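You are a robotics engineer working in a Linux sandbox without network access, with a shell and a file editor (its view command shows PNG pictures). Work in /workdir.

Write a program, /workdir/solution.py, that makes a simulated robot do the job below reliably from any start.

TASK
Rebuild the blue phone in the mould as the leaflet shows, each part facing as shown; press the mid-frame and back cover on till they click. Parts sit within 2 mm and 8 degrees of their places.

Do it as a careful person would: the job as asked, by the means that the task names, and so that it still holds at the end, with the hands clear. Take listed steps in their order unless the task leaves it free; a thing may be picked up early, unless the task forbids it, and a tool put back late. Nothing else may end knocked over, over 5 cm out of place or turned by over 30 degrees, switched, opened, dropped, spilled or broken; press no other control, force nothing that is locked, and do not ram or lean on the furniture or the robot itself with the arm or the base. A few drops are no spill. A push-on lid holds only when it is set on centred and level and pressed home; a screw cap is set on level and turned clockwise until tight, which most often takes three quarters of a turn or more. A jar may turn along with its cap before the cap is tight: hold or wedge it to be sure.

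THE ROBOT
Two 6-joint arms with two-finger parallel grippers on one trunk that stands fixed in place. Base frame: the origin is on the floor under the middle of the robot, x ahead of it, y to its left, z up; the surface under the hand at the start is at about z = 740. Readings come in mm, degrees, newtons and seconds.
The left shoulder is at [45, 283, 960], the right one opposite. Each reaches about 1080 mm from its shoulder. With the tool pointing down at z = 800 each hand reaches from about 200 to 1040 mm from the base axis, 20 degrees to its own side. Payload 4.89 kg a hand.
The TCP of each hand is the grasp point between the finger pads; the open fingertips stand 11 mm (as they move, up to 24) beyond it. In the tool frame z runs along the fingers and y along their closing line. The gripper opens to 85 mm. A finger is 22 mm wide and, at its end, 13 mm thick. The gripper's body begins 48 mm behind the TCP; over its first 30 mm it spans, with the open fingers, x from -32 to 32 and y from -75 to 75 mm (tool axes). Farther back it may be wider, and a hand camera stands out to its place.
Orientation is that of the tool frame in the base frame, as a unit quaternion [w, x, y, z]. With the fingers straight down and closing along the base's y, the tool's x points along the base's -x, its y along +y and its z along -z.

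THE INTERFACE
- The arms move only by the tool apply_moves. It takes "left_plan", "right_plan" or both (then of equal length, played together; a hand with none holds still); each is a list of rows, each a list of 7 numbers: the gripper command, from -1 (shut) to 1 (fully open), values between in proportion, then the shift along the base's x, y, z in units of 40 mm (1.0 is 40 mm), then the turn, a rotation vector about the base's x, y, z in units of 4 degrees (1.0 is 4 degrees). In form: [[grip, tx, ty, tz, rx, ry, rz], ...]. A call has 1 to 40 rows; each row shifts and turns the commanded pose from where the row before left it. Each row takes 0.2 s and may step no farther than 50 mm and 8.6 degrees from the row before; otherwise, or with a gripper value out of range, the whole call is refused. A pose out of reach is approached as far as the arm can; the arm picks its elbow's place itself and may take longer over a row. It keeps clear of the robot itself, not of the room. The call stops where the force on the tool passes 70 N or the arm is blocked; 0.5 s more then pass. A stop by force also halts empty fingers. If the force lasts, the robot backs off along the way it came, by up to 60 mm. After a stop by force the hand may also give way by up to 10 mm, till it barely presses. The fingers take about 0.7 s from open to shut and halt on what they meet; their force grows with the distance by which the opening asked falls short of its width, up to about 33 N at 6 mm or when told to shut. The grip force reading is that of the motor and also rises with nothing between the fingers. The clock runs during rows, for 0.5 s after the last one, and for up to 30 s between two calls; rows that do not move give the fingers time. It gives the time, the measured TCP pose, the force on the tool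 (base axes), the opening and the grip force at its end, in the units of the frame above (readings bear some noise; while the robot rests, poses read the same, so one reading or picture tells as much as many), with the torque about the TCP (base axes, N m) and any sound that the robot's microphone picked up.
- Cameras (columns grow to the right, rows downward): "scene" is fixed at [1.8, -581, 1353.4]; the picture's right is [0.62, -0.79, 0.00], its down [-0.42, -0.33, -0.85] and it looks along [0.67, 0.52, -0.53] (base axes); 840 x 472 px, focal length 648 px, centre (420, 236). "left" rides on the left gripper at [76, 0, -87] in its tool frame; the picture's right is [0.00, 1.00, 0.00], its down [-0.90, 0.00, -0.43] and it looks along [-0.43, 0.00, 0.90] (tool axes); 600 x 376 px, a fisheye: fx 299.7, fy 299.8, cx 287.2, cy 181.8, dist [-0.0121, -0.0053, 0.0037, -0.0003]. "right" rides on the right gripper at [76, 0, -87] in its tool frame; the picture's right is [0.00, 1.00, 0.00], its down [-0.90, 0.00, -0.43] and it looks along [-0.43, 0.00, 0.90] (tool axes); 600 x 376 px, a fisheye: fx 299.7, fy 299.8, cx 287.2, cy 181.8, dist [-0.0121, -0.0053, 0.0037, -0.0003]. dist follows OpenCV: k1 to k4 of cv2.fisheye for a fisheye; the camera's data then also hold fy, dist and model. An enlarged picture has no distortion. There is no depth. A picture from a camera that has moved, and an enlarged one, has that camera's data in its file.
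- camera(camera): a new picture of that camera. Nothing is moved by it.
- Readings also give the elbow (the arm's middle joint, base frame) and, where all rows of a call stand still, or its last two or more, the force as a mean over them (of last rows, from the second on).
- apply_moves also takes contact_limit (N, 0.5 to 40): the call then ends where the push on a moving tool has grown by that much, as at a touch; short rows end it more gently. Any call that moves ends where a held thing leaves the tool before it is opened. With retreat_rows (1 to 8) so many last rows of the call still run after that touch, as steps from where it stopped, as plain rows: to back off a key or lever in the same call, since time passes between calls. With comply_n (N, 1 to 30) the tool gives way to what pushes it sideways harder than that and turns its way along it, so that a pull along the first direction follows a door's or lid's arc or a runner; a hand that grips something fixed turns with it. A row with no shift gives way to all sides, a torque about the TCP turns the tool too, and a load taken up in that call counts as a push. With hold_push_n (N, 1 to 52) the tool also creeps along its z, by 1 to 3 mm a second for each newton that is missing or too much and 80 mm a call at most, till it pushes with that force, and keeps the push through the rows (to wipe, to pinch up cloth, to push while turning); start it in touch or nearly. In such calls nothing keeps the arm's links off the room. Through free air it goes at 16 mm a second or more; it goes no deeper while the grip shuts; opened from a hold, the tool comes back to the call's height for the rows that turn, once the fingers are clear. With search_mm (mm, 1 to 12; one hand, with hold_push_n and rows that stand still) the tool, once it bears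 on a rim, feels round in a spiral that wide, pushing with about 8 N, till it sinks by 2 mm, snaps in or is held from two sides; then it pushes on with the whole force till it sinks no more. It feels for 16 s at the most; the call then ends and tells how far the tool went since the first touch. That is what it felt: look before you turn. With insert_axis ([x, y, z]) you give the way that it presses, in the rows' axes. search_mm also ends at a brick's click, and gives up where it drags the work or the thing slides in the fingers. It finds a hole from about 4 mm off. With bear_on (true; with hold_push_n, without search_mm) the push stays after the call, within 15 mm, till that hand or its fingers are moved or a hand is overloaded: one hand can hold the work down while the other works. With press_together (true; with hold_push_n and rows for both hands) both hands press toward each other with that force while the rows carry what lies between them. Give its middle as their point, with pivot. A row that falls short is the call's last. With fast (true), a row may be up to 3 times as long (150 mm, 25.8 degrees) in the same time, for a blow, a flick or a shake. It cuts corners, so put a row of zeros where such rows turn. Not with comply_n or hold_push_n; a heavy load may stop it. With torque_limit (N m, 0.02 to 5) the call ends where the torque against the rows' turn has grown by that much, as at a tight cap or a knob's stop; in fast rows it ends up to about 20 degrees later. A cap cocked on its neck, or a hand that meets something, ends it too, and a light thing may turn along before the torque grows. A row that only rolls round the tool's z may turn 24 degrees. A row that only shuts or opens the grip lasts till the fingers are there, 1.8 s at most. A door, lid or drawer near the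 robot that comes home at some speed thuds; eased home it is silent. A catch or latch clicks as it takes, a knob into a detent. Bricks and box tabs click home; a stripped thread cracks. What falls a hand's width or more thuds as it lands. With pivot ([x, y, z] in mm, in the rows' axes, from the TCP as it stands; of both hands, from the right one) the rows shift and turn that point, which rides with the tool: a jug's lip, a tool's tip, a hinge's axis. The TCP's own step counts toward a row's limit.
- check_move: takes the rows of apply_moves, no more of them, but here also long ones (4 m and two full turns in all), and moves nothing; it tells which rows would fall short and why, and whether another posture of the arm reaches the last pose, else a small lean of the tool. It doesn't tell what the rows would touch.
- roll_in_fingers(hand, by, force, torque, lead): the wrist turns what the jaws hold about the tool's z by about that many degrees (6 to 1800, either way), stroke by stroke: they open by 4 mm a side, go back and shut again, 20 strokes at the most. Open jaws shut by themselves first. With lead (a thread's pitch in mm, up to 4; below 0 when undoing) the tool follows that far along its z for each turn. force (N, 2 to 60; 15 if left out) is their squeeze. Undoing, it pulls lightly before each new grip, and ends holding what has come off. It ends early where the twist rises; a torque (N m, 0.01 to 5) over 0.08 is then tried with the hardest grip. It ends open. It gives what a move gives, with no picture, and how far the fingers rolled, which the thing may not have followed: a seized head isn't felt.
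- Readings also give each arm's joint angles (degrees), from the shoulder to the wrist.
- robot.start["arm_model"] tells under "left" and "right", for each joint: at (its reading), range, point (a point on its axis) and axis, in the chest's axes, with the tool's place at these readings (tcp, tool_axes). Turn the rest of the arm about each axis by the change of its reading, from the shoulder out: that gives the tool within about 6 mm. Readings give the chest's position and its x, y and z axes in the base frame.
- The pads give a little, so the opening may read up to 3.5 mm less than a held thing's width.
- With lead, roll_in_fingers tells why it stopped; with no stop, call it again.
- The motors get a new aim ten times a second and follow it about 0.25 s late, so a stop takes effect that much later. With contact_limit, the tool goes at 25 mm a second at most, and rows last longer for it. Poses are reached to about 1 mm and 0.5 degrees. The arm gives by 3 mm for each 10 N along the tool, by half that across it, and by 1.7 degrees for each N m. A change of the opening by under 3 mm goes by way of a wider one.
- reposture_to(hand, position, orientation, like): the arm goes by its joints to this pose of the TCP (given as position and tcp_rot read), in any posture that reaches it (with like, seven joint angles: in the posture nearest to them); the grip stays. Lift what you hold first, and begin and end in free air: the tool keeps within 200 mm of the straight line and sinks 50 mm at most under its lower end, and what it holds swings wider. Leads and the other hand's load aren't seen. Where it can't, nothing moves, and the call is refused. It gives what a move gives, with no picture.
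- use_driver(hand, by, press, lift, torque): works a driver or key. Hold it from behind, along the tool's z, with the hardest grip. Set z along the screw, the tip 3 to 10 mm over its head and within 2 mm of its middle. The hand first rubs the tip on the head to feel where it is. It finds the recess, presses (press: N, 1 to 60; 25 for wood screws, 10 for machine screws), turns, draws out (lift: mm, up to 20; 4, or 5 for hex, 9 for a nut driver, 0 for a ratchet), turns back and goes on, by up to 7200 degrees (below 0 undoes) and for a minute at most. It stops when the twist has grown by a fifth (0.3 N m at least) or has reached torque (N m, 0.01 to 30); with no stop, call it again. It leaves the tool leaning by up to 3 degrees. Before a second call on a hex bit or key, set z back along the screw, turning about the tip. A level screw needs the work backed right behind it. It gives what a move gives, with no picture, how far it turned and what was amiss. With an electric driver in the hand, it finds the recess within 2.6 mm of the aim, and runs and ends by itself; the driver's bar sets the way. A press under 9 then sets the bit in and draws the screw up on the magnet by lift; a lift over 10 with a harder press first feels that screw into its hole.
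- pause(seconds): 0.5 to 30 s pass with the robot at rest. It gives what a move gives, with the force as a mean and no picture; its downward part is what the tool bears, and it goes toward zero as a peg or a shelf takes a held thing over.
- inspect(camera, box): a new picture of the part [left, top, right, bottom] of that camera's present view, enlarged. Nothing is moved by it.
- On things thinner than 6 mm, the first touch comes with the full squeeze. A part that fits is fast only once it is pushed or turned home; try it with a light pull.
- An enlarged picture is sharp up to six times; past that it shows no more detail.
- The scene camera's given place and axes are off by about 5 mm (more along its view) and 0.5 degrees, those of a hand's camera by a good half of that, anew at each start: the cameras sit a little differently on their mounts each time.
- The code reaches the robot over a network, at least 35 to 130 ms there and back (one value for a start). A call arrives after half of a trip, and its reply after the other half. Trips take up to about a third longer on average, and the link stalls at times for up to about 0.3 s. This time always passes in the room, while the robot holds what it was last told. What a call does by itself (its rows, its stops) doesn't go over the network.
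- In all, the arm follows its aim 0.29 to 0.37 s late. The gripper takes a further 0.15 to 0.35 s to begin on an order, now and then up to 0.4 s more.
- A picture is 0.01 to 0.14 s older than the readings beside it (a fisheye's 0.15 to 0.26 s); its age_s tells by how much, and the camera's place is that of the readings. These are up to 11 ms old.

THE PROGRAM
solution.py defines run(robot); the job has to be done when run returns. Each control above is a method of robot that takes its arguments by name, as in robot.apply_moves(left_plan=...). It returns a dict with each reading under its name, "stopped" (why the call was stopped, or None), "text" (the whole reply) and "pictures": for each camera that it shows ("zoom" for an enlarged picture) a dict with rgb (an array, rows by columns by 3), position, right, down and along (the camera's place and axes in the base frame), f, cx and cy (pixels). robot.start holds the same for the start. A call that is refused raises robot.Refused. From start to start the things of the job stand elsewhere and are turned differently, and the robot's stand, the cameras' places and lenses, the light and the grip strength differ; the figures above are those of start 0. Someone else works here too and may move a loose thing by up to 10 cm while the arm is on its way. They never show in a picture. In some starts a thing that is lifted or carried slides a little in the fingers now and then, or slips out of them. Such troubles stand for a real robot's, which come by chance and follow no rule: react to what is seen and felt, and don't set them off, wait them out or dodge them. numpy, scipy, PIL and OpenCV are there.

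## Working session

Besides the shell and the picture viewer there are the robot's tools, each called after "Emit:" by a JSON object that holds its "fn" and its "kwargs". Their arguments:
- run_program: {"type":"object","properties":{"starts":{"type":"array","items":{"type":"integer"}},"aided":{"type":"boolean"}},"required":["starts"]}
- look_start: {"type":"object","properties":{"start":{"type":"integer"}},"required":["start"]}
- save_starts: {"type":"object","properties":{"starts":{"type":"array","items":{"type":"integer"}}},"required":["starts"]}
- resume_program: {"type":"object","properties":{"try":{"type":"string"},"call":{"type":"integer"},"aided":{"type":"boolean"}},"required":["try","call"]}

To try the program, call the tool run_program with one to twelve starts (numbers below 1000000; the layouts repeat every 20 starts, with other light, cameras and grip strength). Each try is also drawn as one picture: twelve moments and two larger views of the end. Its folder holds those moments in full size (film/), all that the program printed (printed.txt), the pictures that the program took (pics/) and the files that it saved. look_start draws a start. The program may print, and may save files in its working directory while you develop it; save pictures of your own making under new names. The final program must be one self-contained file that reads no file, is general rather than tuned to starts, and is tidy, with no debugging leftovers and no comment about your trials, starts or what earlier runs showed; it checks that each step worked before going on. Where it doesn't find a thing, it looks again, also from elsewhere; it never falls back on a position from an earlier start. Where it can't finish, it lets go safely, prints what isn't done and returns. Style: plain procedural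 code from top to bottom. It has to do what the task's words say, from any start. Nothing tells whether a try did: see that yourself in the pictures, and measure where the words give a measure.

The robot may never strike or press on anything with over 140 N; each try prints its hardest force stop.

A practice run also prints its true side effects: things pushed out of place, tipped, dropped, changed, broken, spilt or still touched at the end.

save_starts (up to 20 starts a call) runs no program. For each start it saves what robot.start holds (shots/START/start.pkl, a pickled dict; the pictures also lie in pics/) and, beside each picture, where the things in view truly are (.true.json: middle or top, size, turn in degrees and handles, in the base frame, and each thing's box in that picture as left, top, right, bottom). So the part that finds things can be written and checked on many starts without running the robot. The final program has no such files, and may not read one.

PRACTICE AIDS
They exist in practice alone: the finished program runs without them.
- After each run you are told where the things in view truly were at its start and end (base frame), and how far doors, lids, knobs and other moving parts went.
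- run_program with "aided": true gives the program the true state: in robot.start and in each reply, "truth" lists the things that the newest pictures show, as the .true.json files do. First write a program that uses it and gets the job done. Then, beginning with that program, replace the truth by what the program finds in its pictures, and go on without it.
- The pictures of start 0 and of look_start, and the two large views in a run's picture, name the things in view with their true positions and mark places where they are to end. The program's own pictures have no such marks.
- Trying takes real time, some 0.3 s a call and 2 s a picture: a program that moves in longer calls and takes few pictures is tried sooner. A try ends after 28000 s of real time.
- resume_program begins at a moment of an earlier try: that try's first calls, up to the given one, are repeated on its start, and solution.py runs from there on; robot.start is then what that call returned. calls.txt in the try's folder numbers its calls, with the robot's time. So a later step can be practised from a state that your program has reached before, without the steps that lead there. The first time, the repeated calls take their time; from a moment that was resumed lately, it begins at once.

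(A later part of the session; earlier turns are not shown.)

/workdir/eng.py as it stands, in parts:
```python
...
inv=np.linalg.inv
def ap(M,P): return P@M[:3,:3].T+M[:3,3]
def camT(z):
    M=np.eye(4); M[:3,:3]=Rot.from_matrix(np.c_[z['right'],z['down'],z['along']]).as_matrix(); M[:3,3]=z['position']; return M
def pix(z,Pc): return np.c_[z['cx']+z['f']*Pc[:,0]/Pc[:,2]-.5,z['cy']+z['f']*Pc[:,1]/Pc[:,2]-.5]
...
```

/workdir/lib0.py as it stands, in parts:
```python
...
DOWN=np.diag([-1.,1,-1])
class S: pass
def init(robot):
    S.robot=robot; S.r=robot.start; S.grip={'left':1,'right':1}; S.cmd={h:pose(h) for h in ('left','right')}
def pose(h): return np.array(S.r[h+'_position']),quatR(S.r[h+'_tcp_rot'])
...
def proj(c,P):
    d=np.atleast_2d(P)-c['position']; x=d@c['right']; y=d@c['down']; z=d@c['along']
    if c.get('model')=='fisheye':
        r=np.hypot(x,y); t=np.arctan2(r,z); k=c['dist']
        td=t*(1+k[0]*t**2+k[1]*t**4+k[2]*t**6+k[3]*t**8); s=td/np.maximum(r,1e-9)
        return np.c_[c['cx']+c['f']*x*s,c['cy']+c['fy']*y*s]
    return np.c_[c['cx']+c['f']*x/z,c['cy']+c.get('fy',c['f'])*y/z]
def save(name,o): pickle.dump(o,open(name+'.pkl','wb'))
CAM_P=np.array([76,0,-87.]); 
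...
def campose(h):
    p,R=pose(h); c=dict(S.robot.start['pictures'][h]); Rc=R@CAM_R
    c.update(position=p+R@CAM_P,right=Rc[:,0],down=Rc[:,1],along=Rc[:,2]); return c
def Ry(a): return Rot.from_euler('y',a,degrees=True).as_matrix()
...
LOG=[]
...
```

View /workdir/v/b.png

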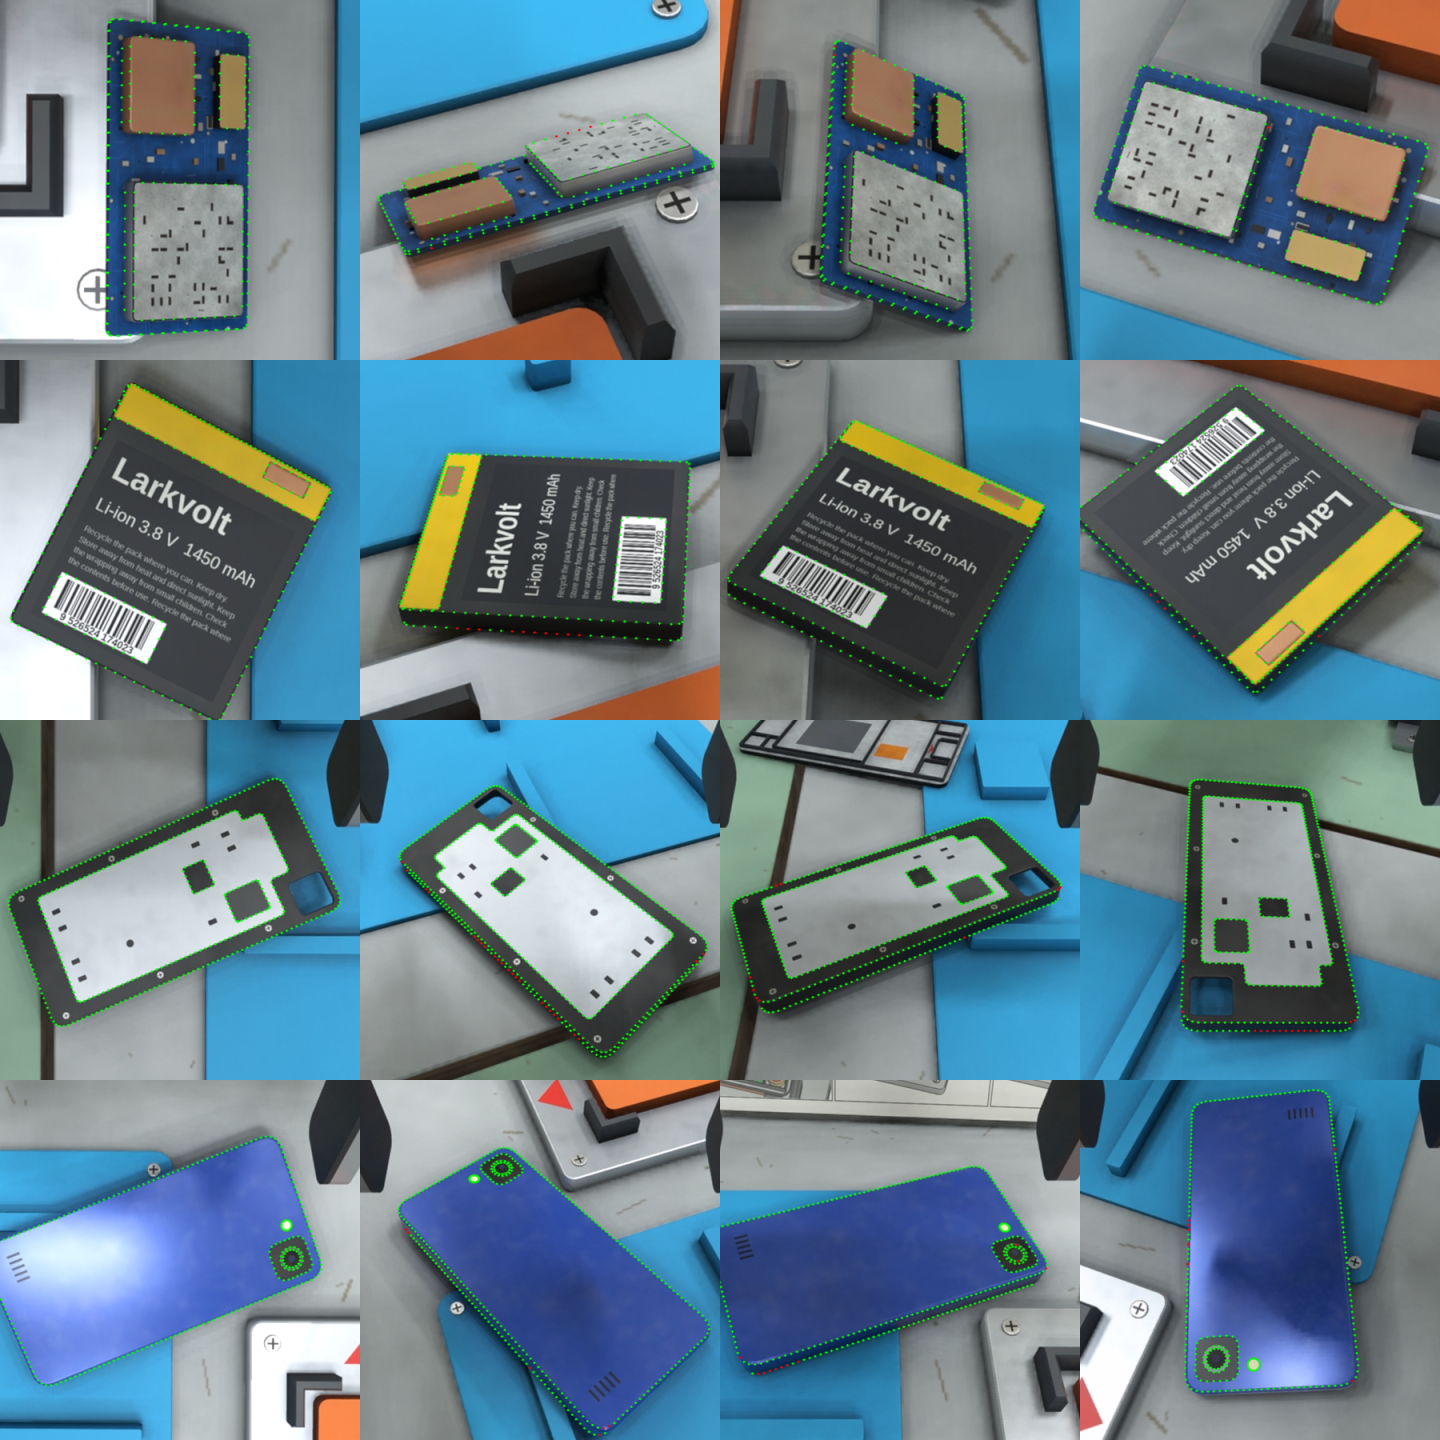

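View /workdir/v/a.png

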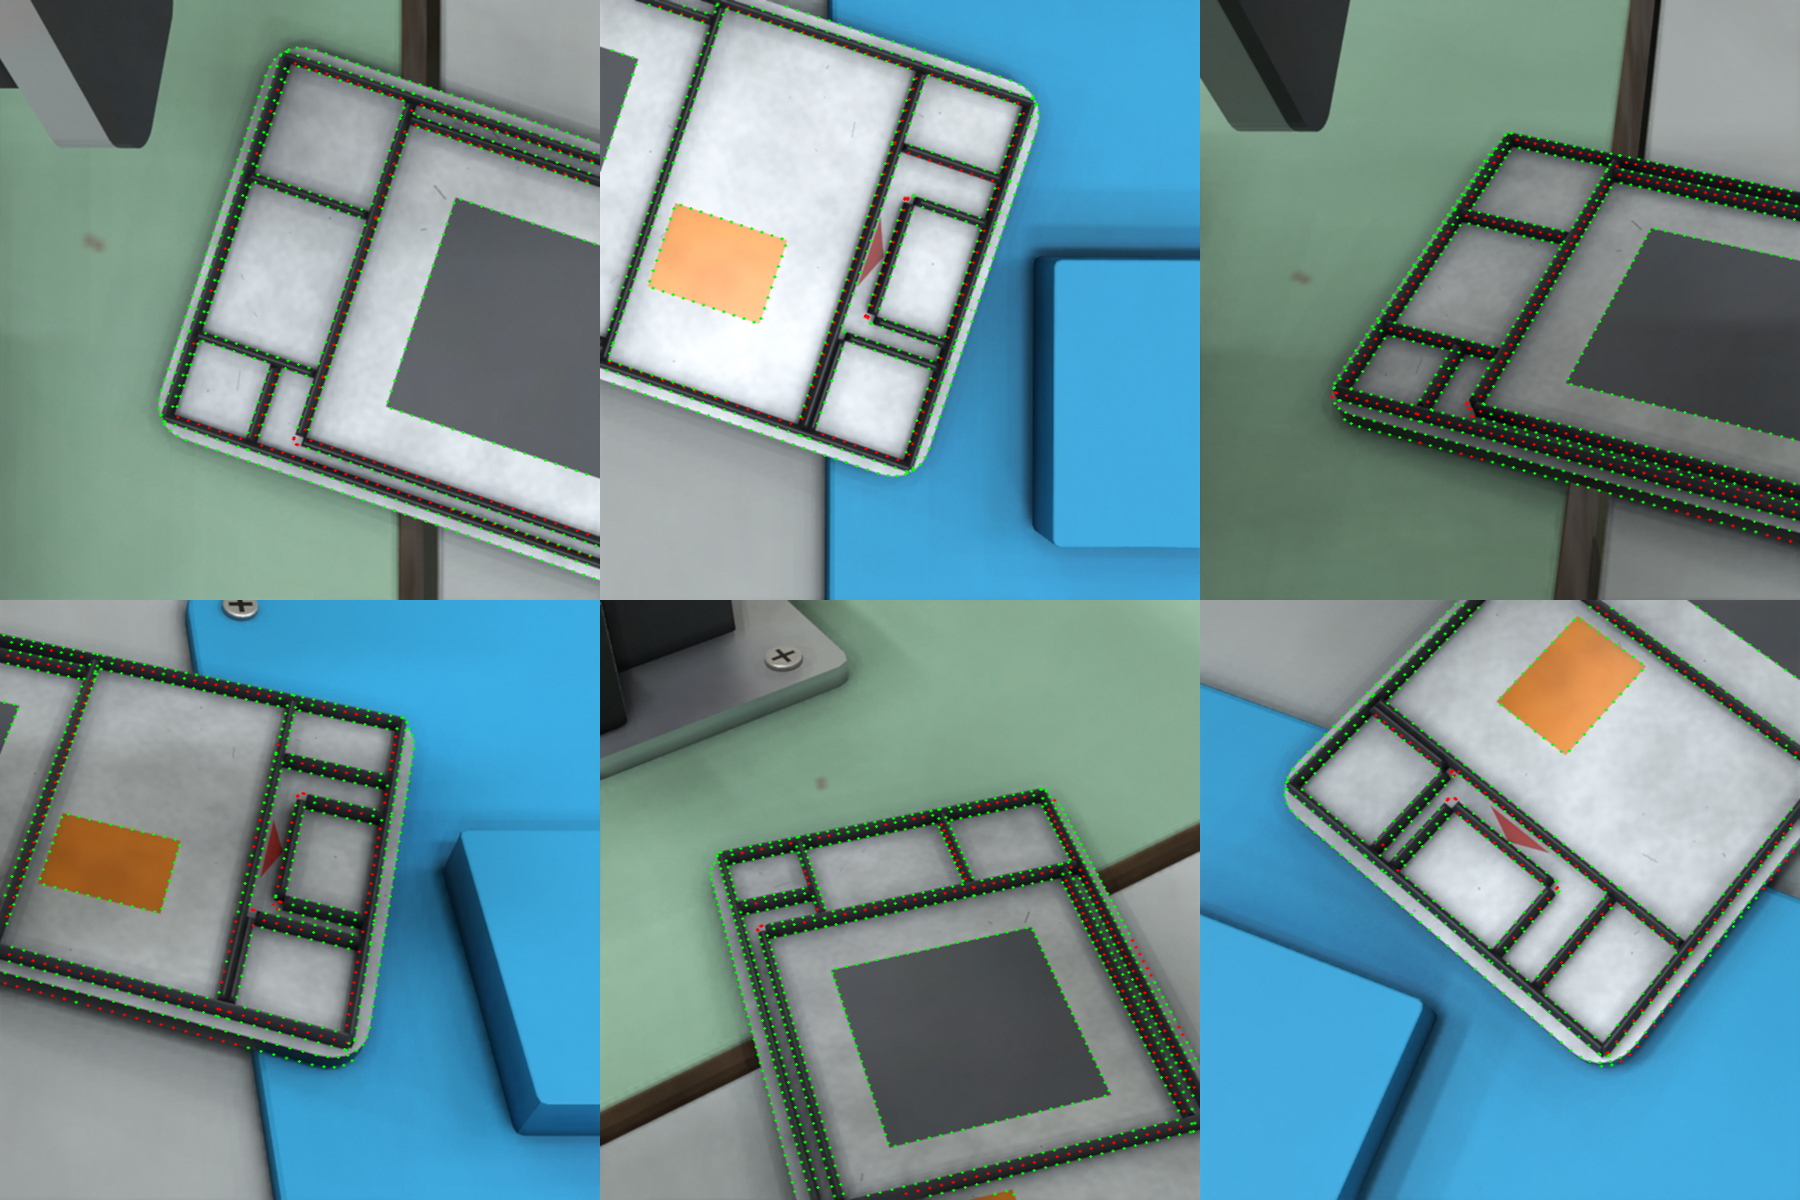

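```bash
cd /workdir; cat lib0.py > solution.py; cat >> solution.py <<'EOF'
def both(pl,pr,R):
    plans={}
    n=1
    for h,p in (('left',pl),('right',pr)):
        p0,R0=S.cmd[h]; n=int(max(n,np.ceil(np.linalg.norm(p-p0)/48),np.ceil(np.linalg.norm(Rot.from_matrix(R@R0.T).as_rotvec(degrees=True))/8)))
    for h,p in (('left',pl),('right',pr)):
        p0,R0=S.cmd[h]; plans[h+'_plan']=[[1.,*map(float,(p-p0)/n/40),*map(float,Rot.from_matrix(R@R0.T).as_rotvec(degrees=True)/n/4)]]*n+[[1,0,0,0,0,0,0]]
        S.cmd[h]=p,R
    S.r=S.robot.apply_moves(**plans)
def tile(h,P,hx,hy,tag):
    uv=proj(campose(h),np.array(P)+[[a*hx,b*hy,0] for a in (-1,0,1) for b in (-1,0,1)])
    box=[*np.maximum(0,uv.min(0)).astype(int).tolist(),*np.minimum([600,376],uv.max(0)).astype(int).tolist()]
    r=S.robot.inspect(camera=h,box=box)
    z=dict(r['pictures']['zoom']); z.update(tag=tag,tcp=pose(h),hand=h,cmd=S.cmd[h],opening=S.r[h+'_opening'],truth=r.get('truth'),box=box); LOG.append(z)
def run(robot):
    init(robot)
    R=Ry(16)@DOWN
    for x in (430,670):
        cl=np.array([x,270,1200.]); cr=np.array([x,-210,1200.])
        both(cl-R@CAM_P,cr-R@CAM_P,R); print(S.r['stopped'],S.r['left_position'],S.r['right_position'])
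        for h,c in (('left',cl),('right',cr)):
            for dy in (-120,120): tile(h,[x,c[1]+dy,745],128,128,'tile')
            if x==430:
                r=robot.camera(camera=h); LOG.append(dict(r['pictures'][h],tag='fish',tcp=pose(h),hand=h,truth=r.get('truth')))
    save('log',LOG)
EOF
```

```text
(no output)
```

Emit:
{"fn": "run_program", "kwargs": {"starts": [0,1], "aided": true}}

```text
start 0: the program ran to its end; ended at 6 s after 12 calls; force stops 0; side effects: none; picture: runs/007_start0/film.png
truly, at the start (base frame, mm): pocketed screen frame middle [700.0, 294.0, 745.0], turned 162.0 degrees; blue logic board middle [532.0, -53.0, 748.0], turned 0.0 degrees; headphone jack module middle [468.0, -280.0, 742.0], turned 58.0 degrees; silver earpiece module middle [591.0, 70.0, 742.0], turned 90.0 degrees; square rear camera middle [682.0, -152.0, 746.0], turned 133.0 degrees; black and white loudspeaker middle [445.0, -71.0, 742.0], turned 173.0 degrees; green port board middle [437.0, 14.0, 742.0], turned 116.0 degrees; round vibration motor middle [519.0, 56.0, 742.0], turned 88.0 degrees; yellow-banded battery middle [611.0, -62.0, 749.0], turned -117.0 degrees; small mid-frame middle [579.0, 273.0, 749.0], turned -157.0 degrees; blue back cover middle [698.0, 85.0, 750.0], turned -158.0 degrees; orange narrow plug middle [527.0, 418.0, 743.0], turned -90.0 degrees; label middle [471.0, -440.0, 815.0], turned -90.0 degrees; label feeder middle [511.0, -440.0, 777.0], turned -90.0 degrees; orange wide plug middle [527.0, 482.0, 744.0], turned -90.0 degrees; orange test lead middle [421.0, 450.0, 742.0]
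truly, at the end (base frame, mm): pocketed screen frame middle [700.0, 294.0, 745.0], turned 162.0 degrees; blue logic board middle [532.0, -53.0, 748.0], turned 0.0 degrees; headphone jack module middle [468.0, -280.0, 742.0], turned 58.0 degrees; silver earpiece module middle [591.0, 70.0, 742.0], turned 90.0 degrees; square rear camera middle [682.0, -152.0, 746.0], turned 133.0 degrees; black and white loudspeaker middle [445.0, -71.0, 742.0], turned 173.0 degrees; green port board middle [437.0, 14.0, 742.0], turned 116.0 degrees; yellow-banded battery middle [611.0, -62.0, 749.0], turned -117.0 degrees; small mid-frame middle [579.0, 273.0, 749.0], turned -157.0 degrees; blue back cover middle [698.0, 85.0, 750.0], turned -158.0 degrees; leaflet middle [886.0, -17.0, 873.0], turned -94.0 degrees; orange narrow plug middle [527.0, 418.0, 743.0], turned -90.0 degrees; label middle [471.0, -440.0, 815.0], turned -90.0 degrees; label feeder middle [511.0, -440.0, 777.0], turned -90.0 degrees
None [479.2, 269.5, 1095.0] [480.7, -210.7, 1095.5]
None [719.2, 269.4, 1093.3] [719.5, -210.0, 1095.3]

start 1: the program ran to its end; ended at 4 s after 12 calls; force stops 0; side effects: none; picture: runs/007_start1/film.png
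truly, at the start (base frame, mm): pocketed screen frame middle [403.0, 238.0, 754.0], turned -79.0 degrees; blue logic board middle [617.0, -191.0, 742.0], turned -41.0 degrees; headphone jack module middle [425.0, 173.0, 744.0], turned 15.0 degrees; silver earpiece module middle [542.0, 32.0, 742.0], turned -163.0 degrees; square rear camera middle [648.0, 78.0, 743.0], turned 15.0 degrees; black and white loudspeaker middle [408.0, -34.0, 745.0], turned 121.0 degrees; green port board middle [367.0, -82.0, 742.0], turned 154.0 degrees; round vibration motor middle [468.0, 143.0, 751.0], turned -139.0 degrees; yellow-banded battery middle [581.0, 92.0, 750.0], turned 126.0 degrees; small mid-frame middle [403.0, 407.0, 745.0], turned 135.0 degrees; blue back cover middle [542.0, 301.0, 753.0], turned 1.0 degrees; orange narrow plug middle [427.0, 518.0, 743.0], turned -90.0 degrees; orange wide plug middle [427.0, 582.0, 744.0], turned -90.0 degrees; leaflet middle [786.0, 100.0, 873.0], turned -90.0 degrees; orange test lead middle [321.0, 550.0, 742.0]; label feeder middle [411.0, -340.0, 777.0], turned -90.0 degrees
truly, at the end (base frame, mm): pocketed screen frame middle [403.0, 238.0, 754.0], turned -79.0 degrees; blue logic board middle [617.0, -191.0, 742.0], turned -41.0 degrees; headphone jack module middle [425.0, 173.0, 744.0], turned 15.0 degrees; silver earpiece module middle [542.0, 32.0, 742.0], turned -163.0 degrees; square rear camera middle [648.0, 78.0, 743.0], turned 15.0 degrees; black and white loudspeaker middle [408.0, -34.0, 745.0], turned 121.0 degrees; green port board middle [367.0, -82.0, 742.0], turned 154.0 degrees; round vibration motor middle [468.0, 143.0, 751.0], turned -139.0 degrees; yellow-banded battery middle [581.0, 92.0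, 750.0], turned 126.0 degrees; small mid-frame middle [403.0, 407.0, 745.0], turned 135.0 degrees; blue back cover middle [542.0, 301.0, 753.0], turned 1.0 degrees; leaflet middle [786.0, 100.0, 873.0], turned -90.0 degrees
None [479.6, 271.6, 1096.4] [479.9, -210.9, 1092.9]
None [717.1, 270.4, 1097.9] [721.3, -211.9, 1093.2]
```

```bash
cd /workdir; ls -la --time-style=full-iso runs/*/printed.txt; cat > mos.py <<'EOF'
from eng import *
def mosaic(d,s=1.5,ext=(-460,520,295,805)):
    L=[z for z in pickle.load(open(d+'/log.pkl','rb')) if z['tag']=='tile']
    xs=np.arange(ext[3],ext[2],-1/s); ys=np.arange(ext[1],ext[0],-1/s); Y,X=np.meshgrid(ys,xs); P=np.c_[X.ravel(),Y.ravel(),np.full(X.size,745)]
    out=np.zeros((*X.shape,3),np.uint8); best=np.full(X.shape,300.)
    for z in L:
        uv=pix(z,ap(inv(camT(z)),P)).reshape(*X.shape,2).astype(np.float32); e=np.abs(uv-299.5).max(2); m=e<best; best[m]=e[m]
        out[m]=cv2.remap(z['rgb'],uv[...,0],uv[...,1],cv2.INTER_LINEAR)[m]
    return out[...,::-1].copy()
EOF
python -c "
from mos import *
import glob
cv2.imwrite('v/a.png',np.vstack([mosaic(d) for d in sorted(glob.glob('runs/00[78]*'))]))
for z in pickle.load(open(glob.glob('runs/007*')[0]+'/log.pkl','rb')): print(z.get('box'),z['f'],z['rgb'].shape)
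"
```

```text
-rw-r--r-- 1 agent agent 9087 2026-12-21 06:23:08.553301536 +0000 runs/002_start0/printed.txt
-rw-r--r-- 1 agent agent 1092 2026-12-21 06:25:35.749294926 +0000 runs/003_start0/printed.txt
-rw-r--r-- 1 agent agent 1006 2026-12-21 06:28:38.125286736 +0000 runs/004_start0/printed.txt
-rw-r--r-- 1 agent agent 3060 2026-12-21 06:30:21.950406171 +0000 runs/005_start0/printed.txt
-rw-r--r-- 1 agent agent 3311 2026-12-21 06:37:39.063739893 +0000 runs/006_start0/printed.txt
-rw-r--r-- 1 agent agent  104 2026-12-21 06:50:29.173117261 +0000 runs/007_start0/printed.txt
-rw-r--r-- 1 agent agent  104 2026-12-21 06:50:28.972426438 +0000 runs/007_start1/printed.txt
[136, 48, 291, 212] 930.7 (600, 600, 3)
[280, 48, 435, 212] 935.2 (600, 600, 3)
None 299.7 (376, 600, 3)
[136, 48, 292, 213] 925.6 (600, 600, 3)
[281, 48, 437, 213] 927.4 (600, 600, 3)
None 299.7 (376, 600, 3)
[138, 51, 292, 214] 943.1 (600, 600, 3)
[281, 51, 435, 214] 945.1 (600, 600, 3)
[137, 48, 293, 213] 926.8 (600, 600, 3)
[282, 48, 437, 213] 927.4 (600, 600, 3)
```

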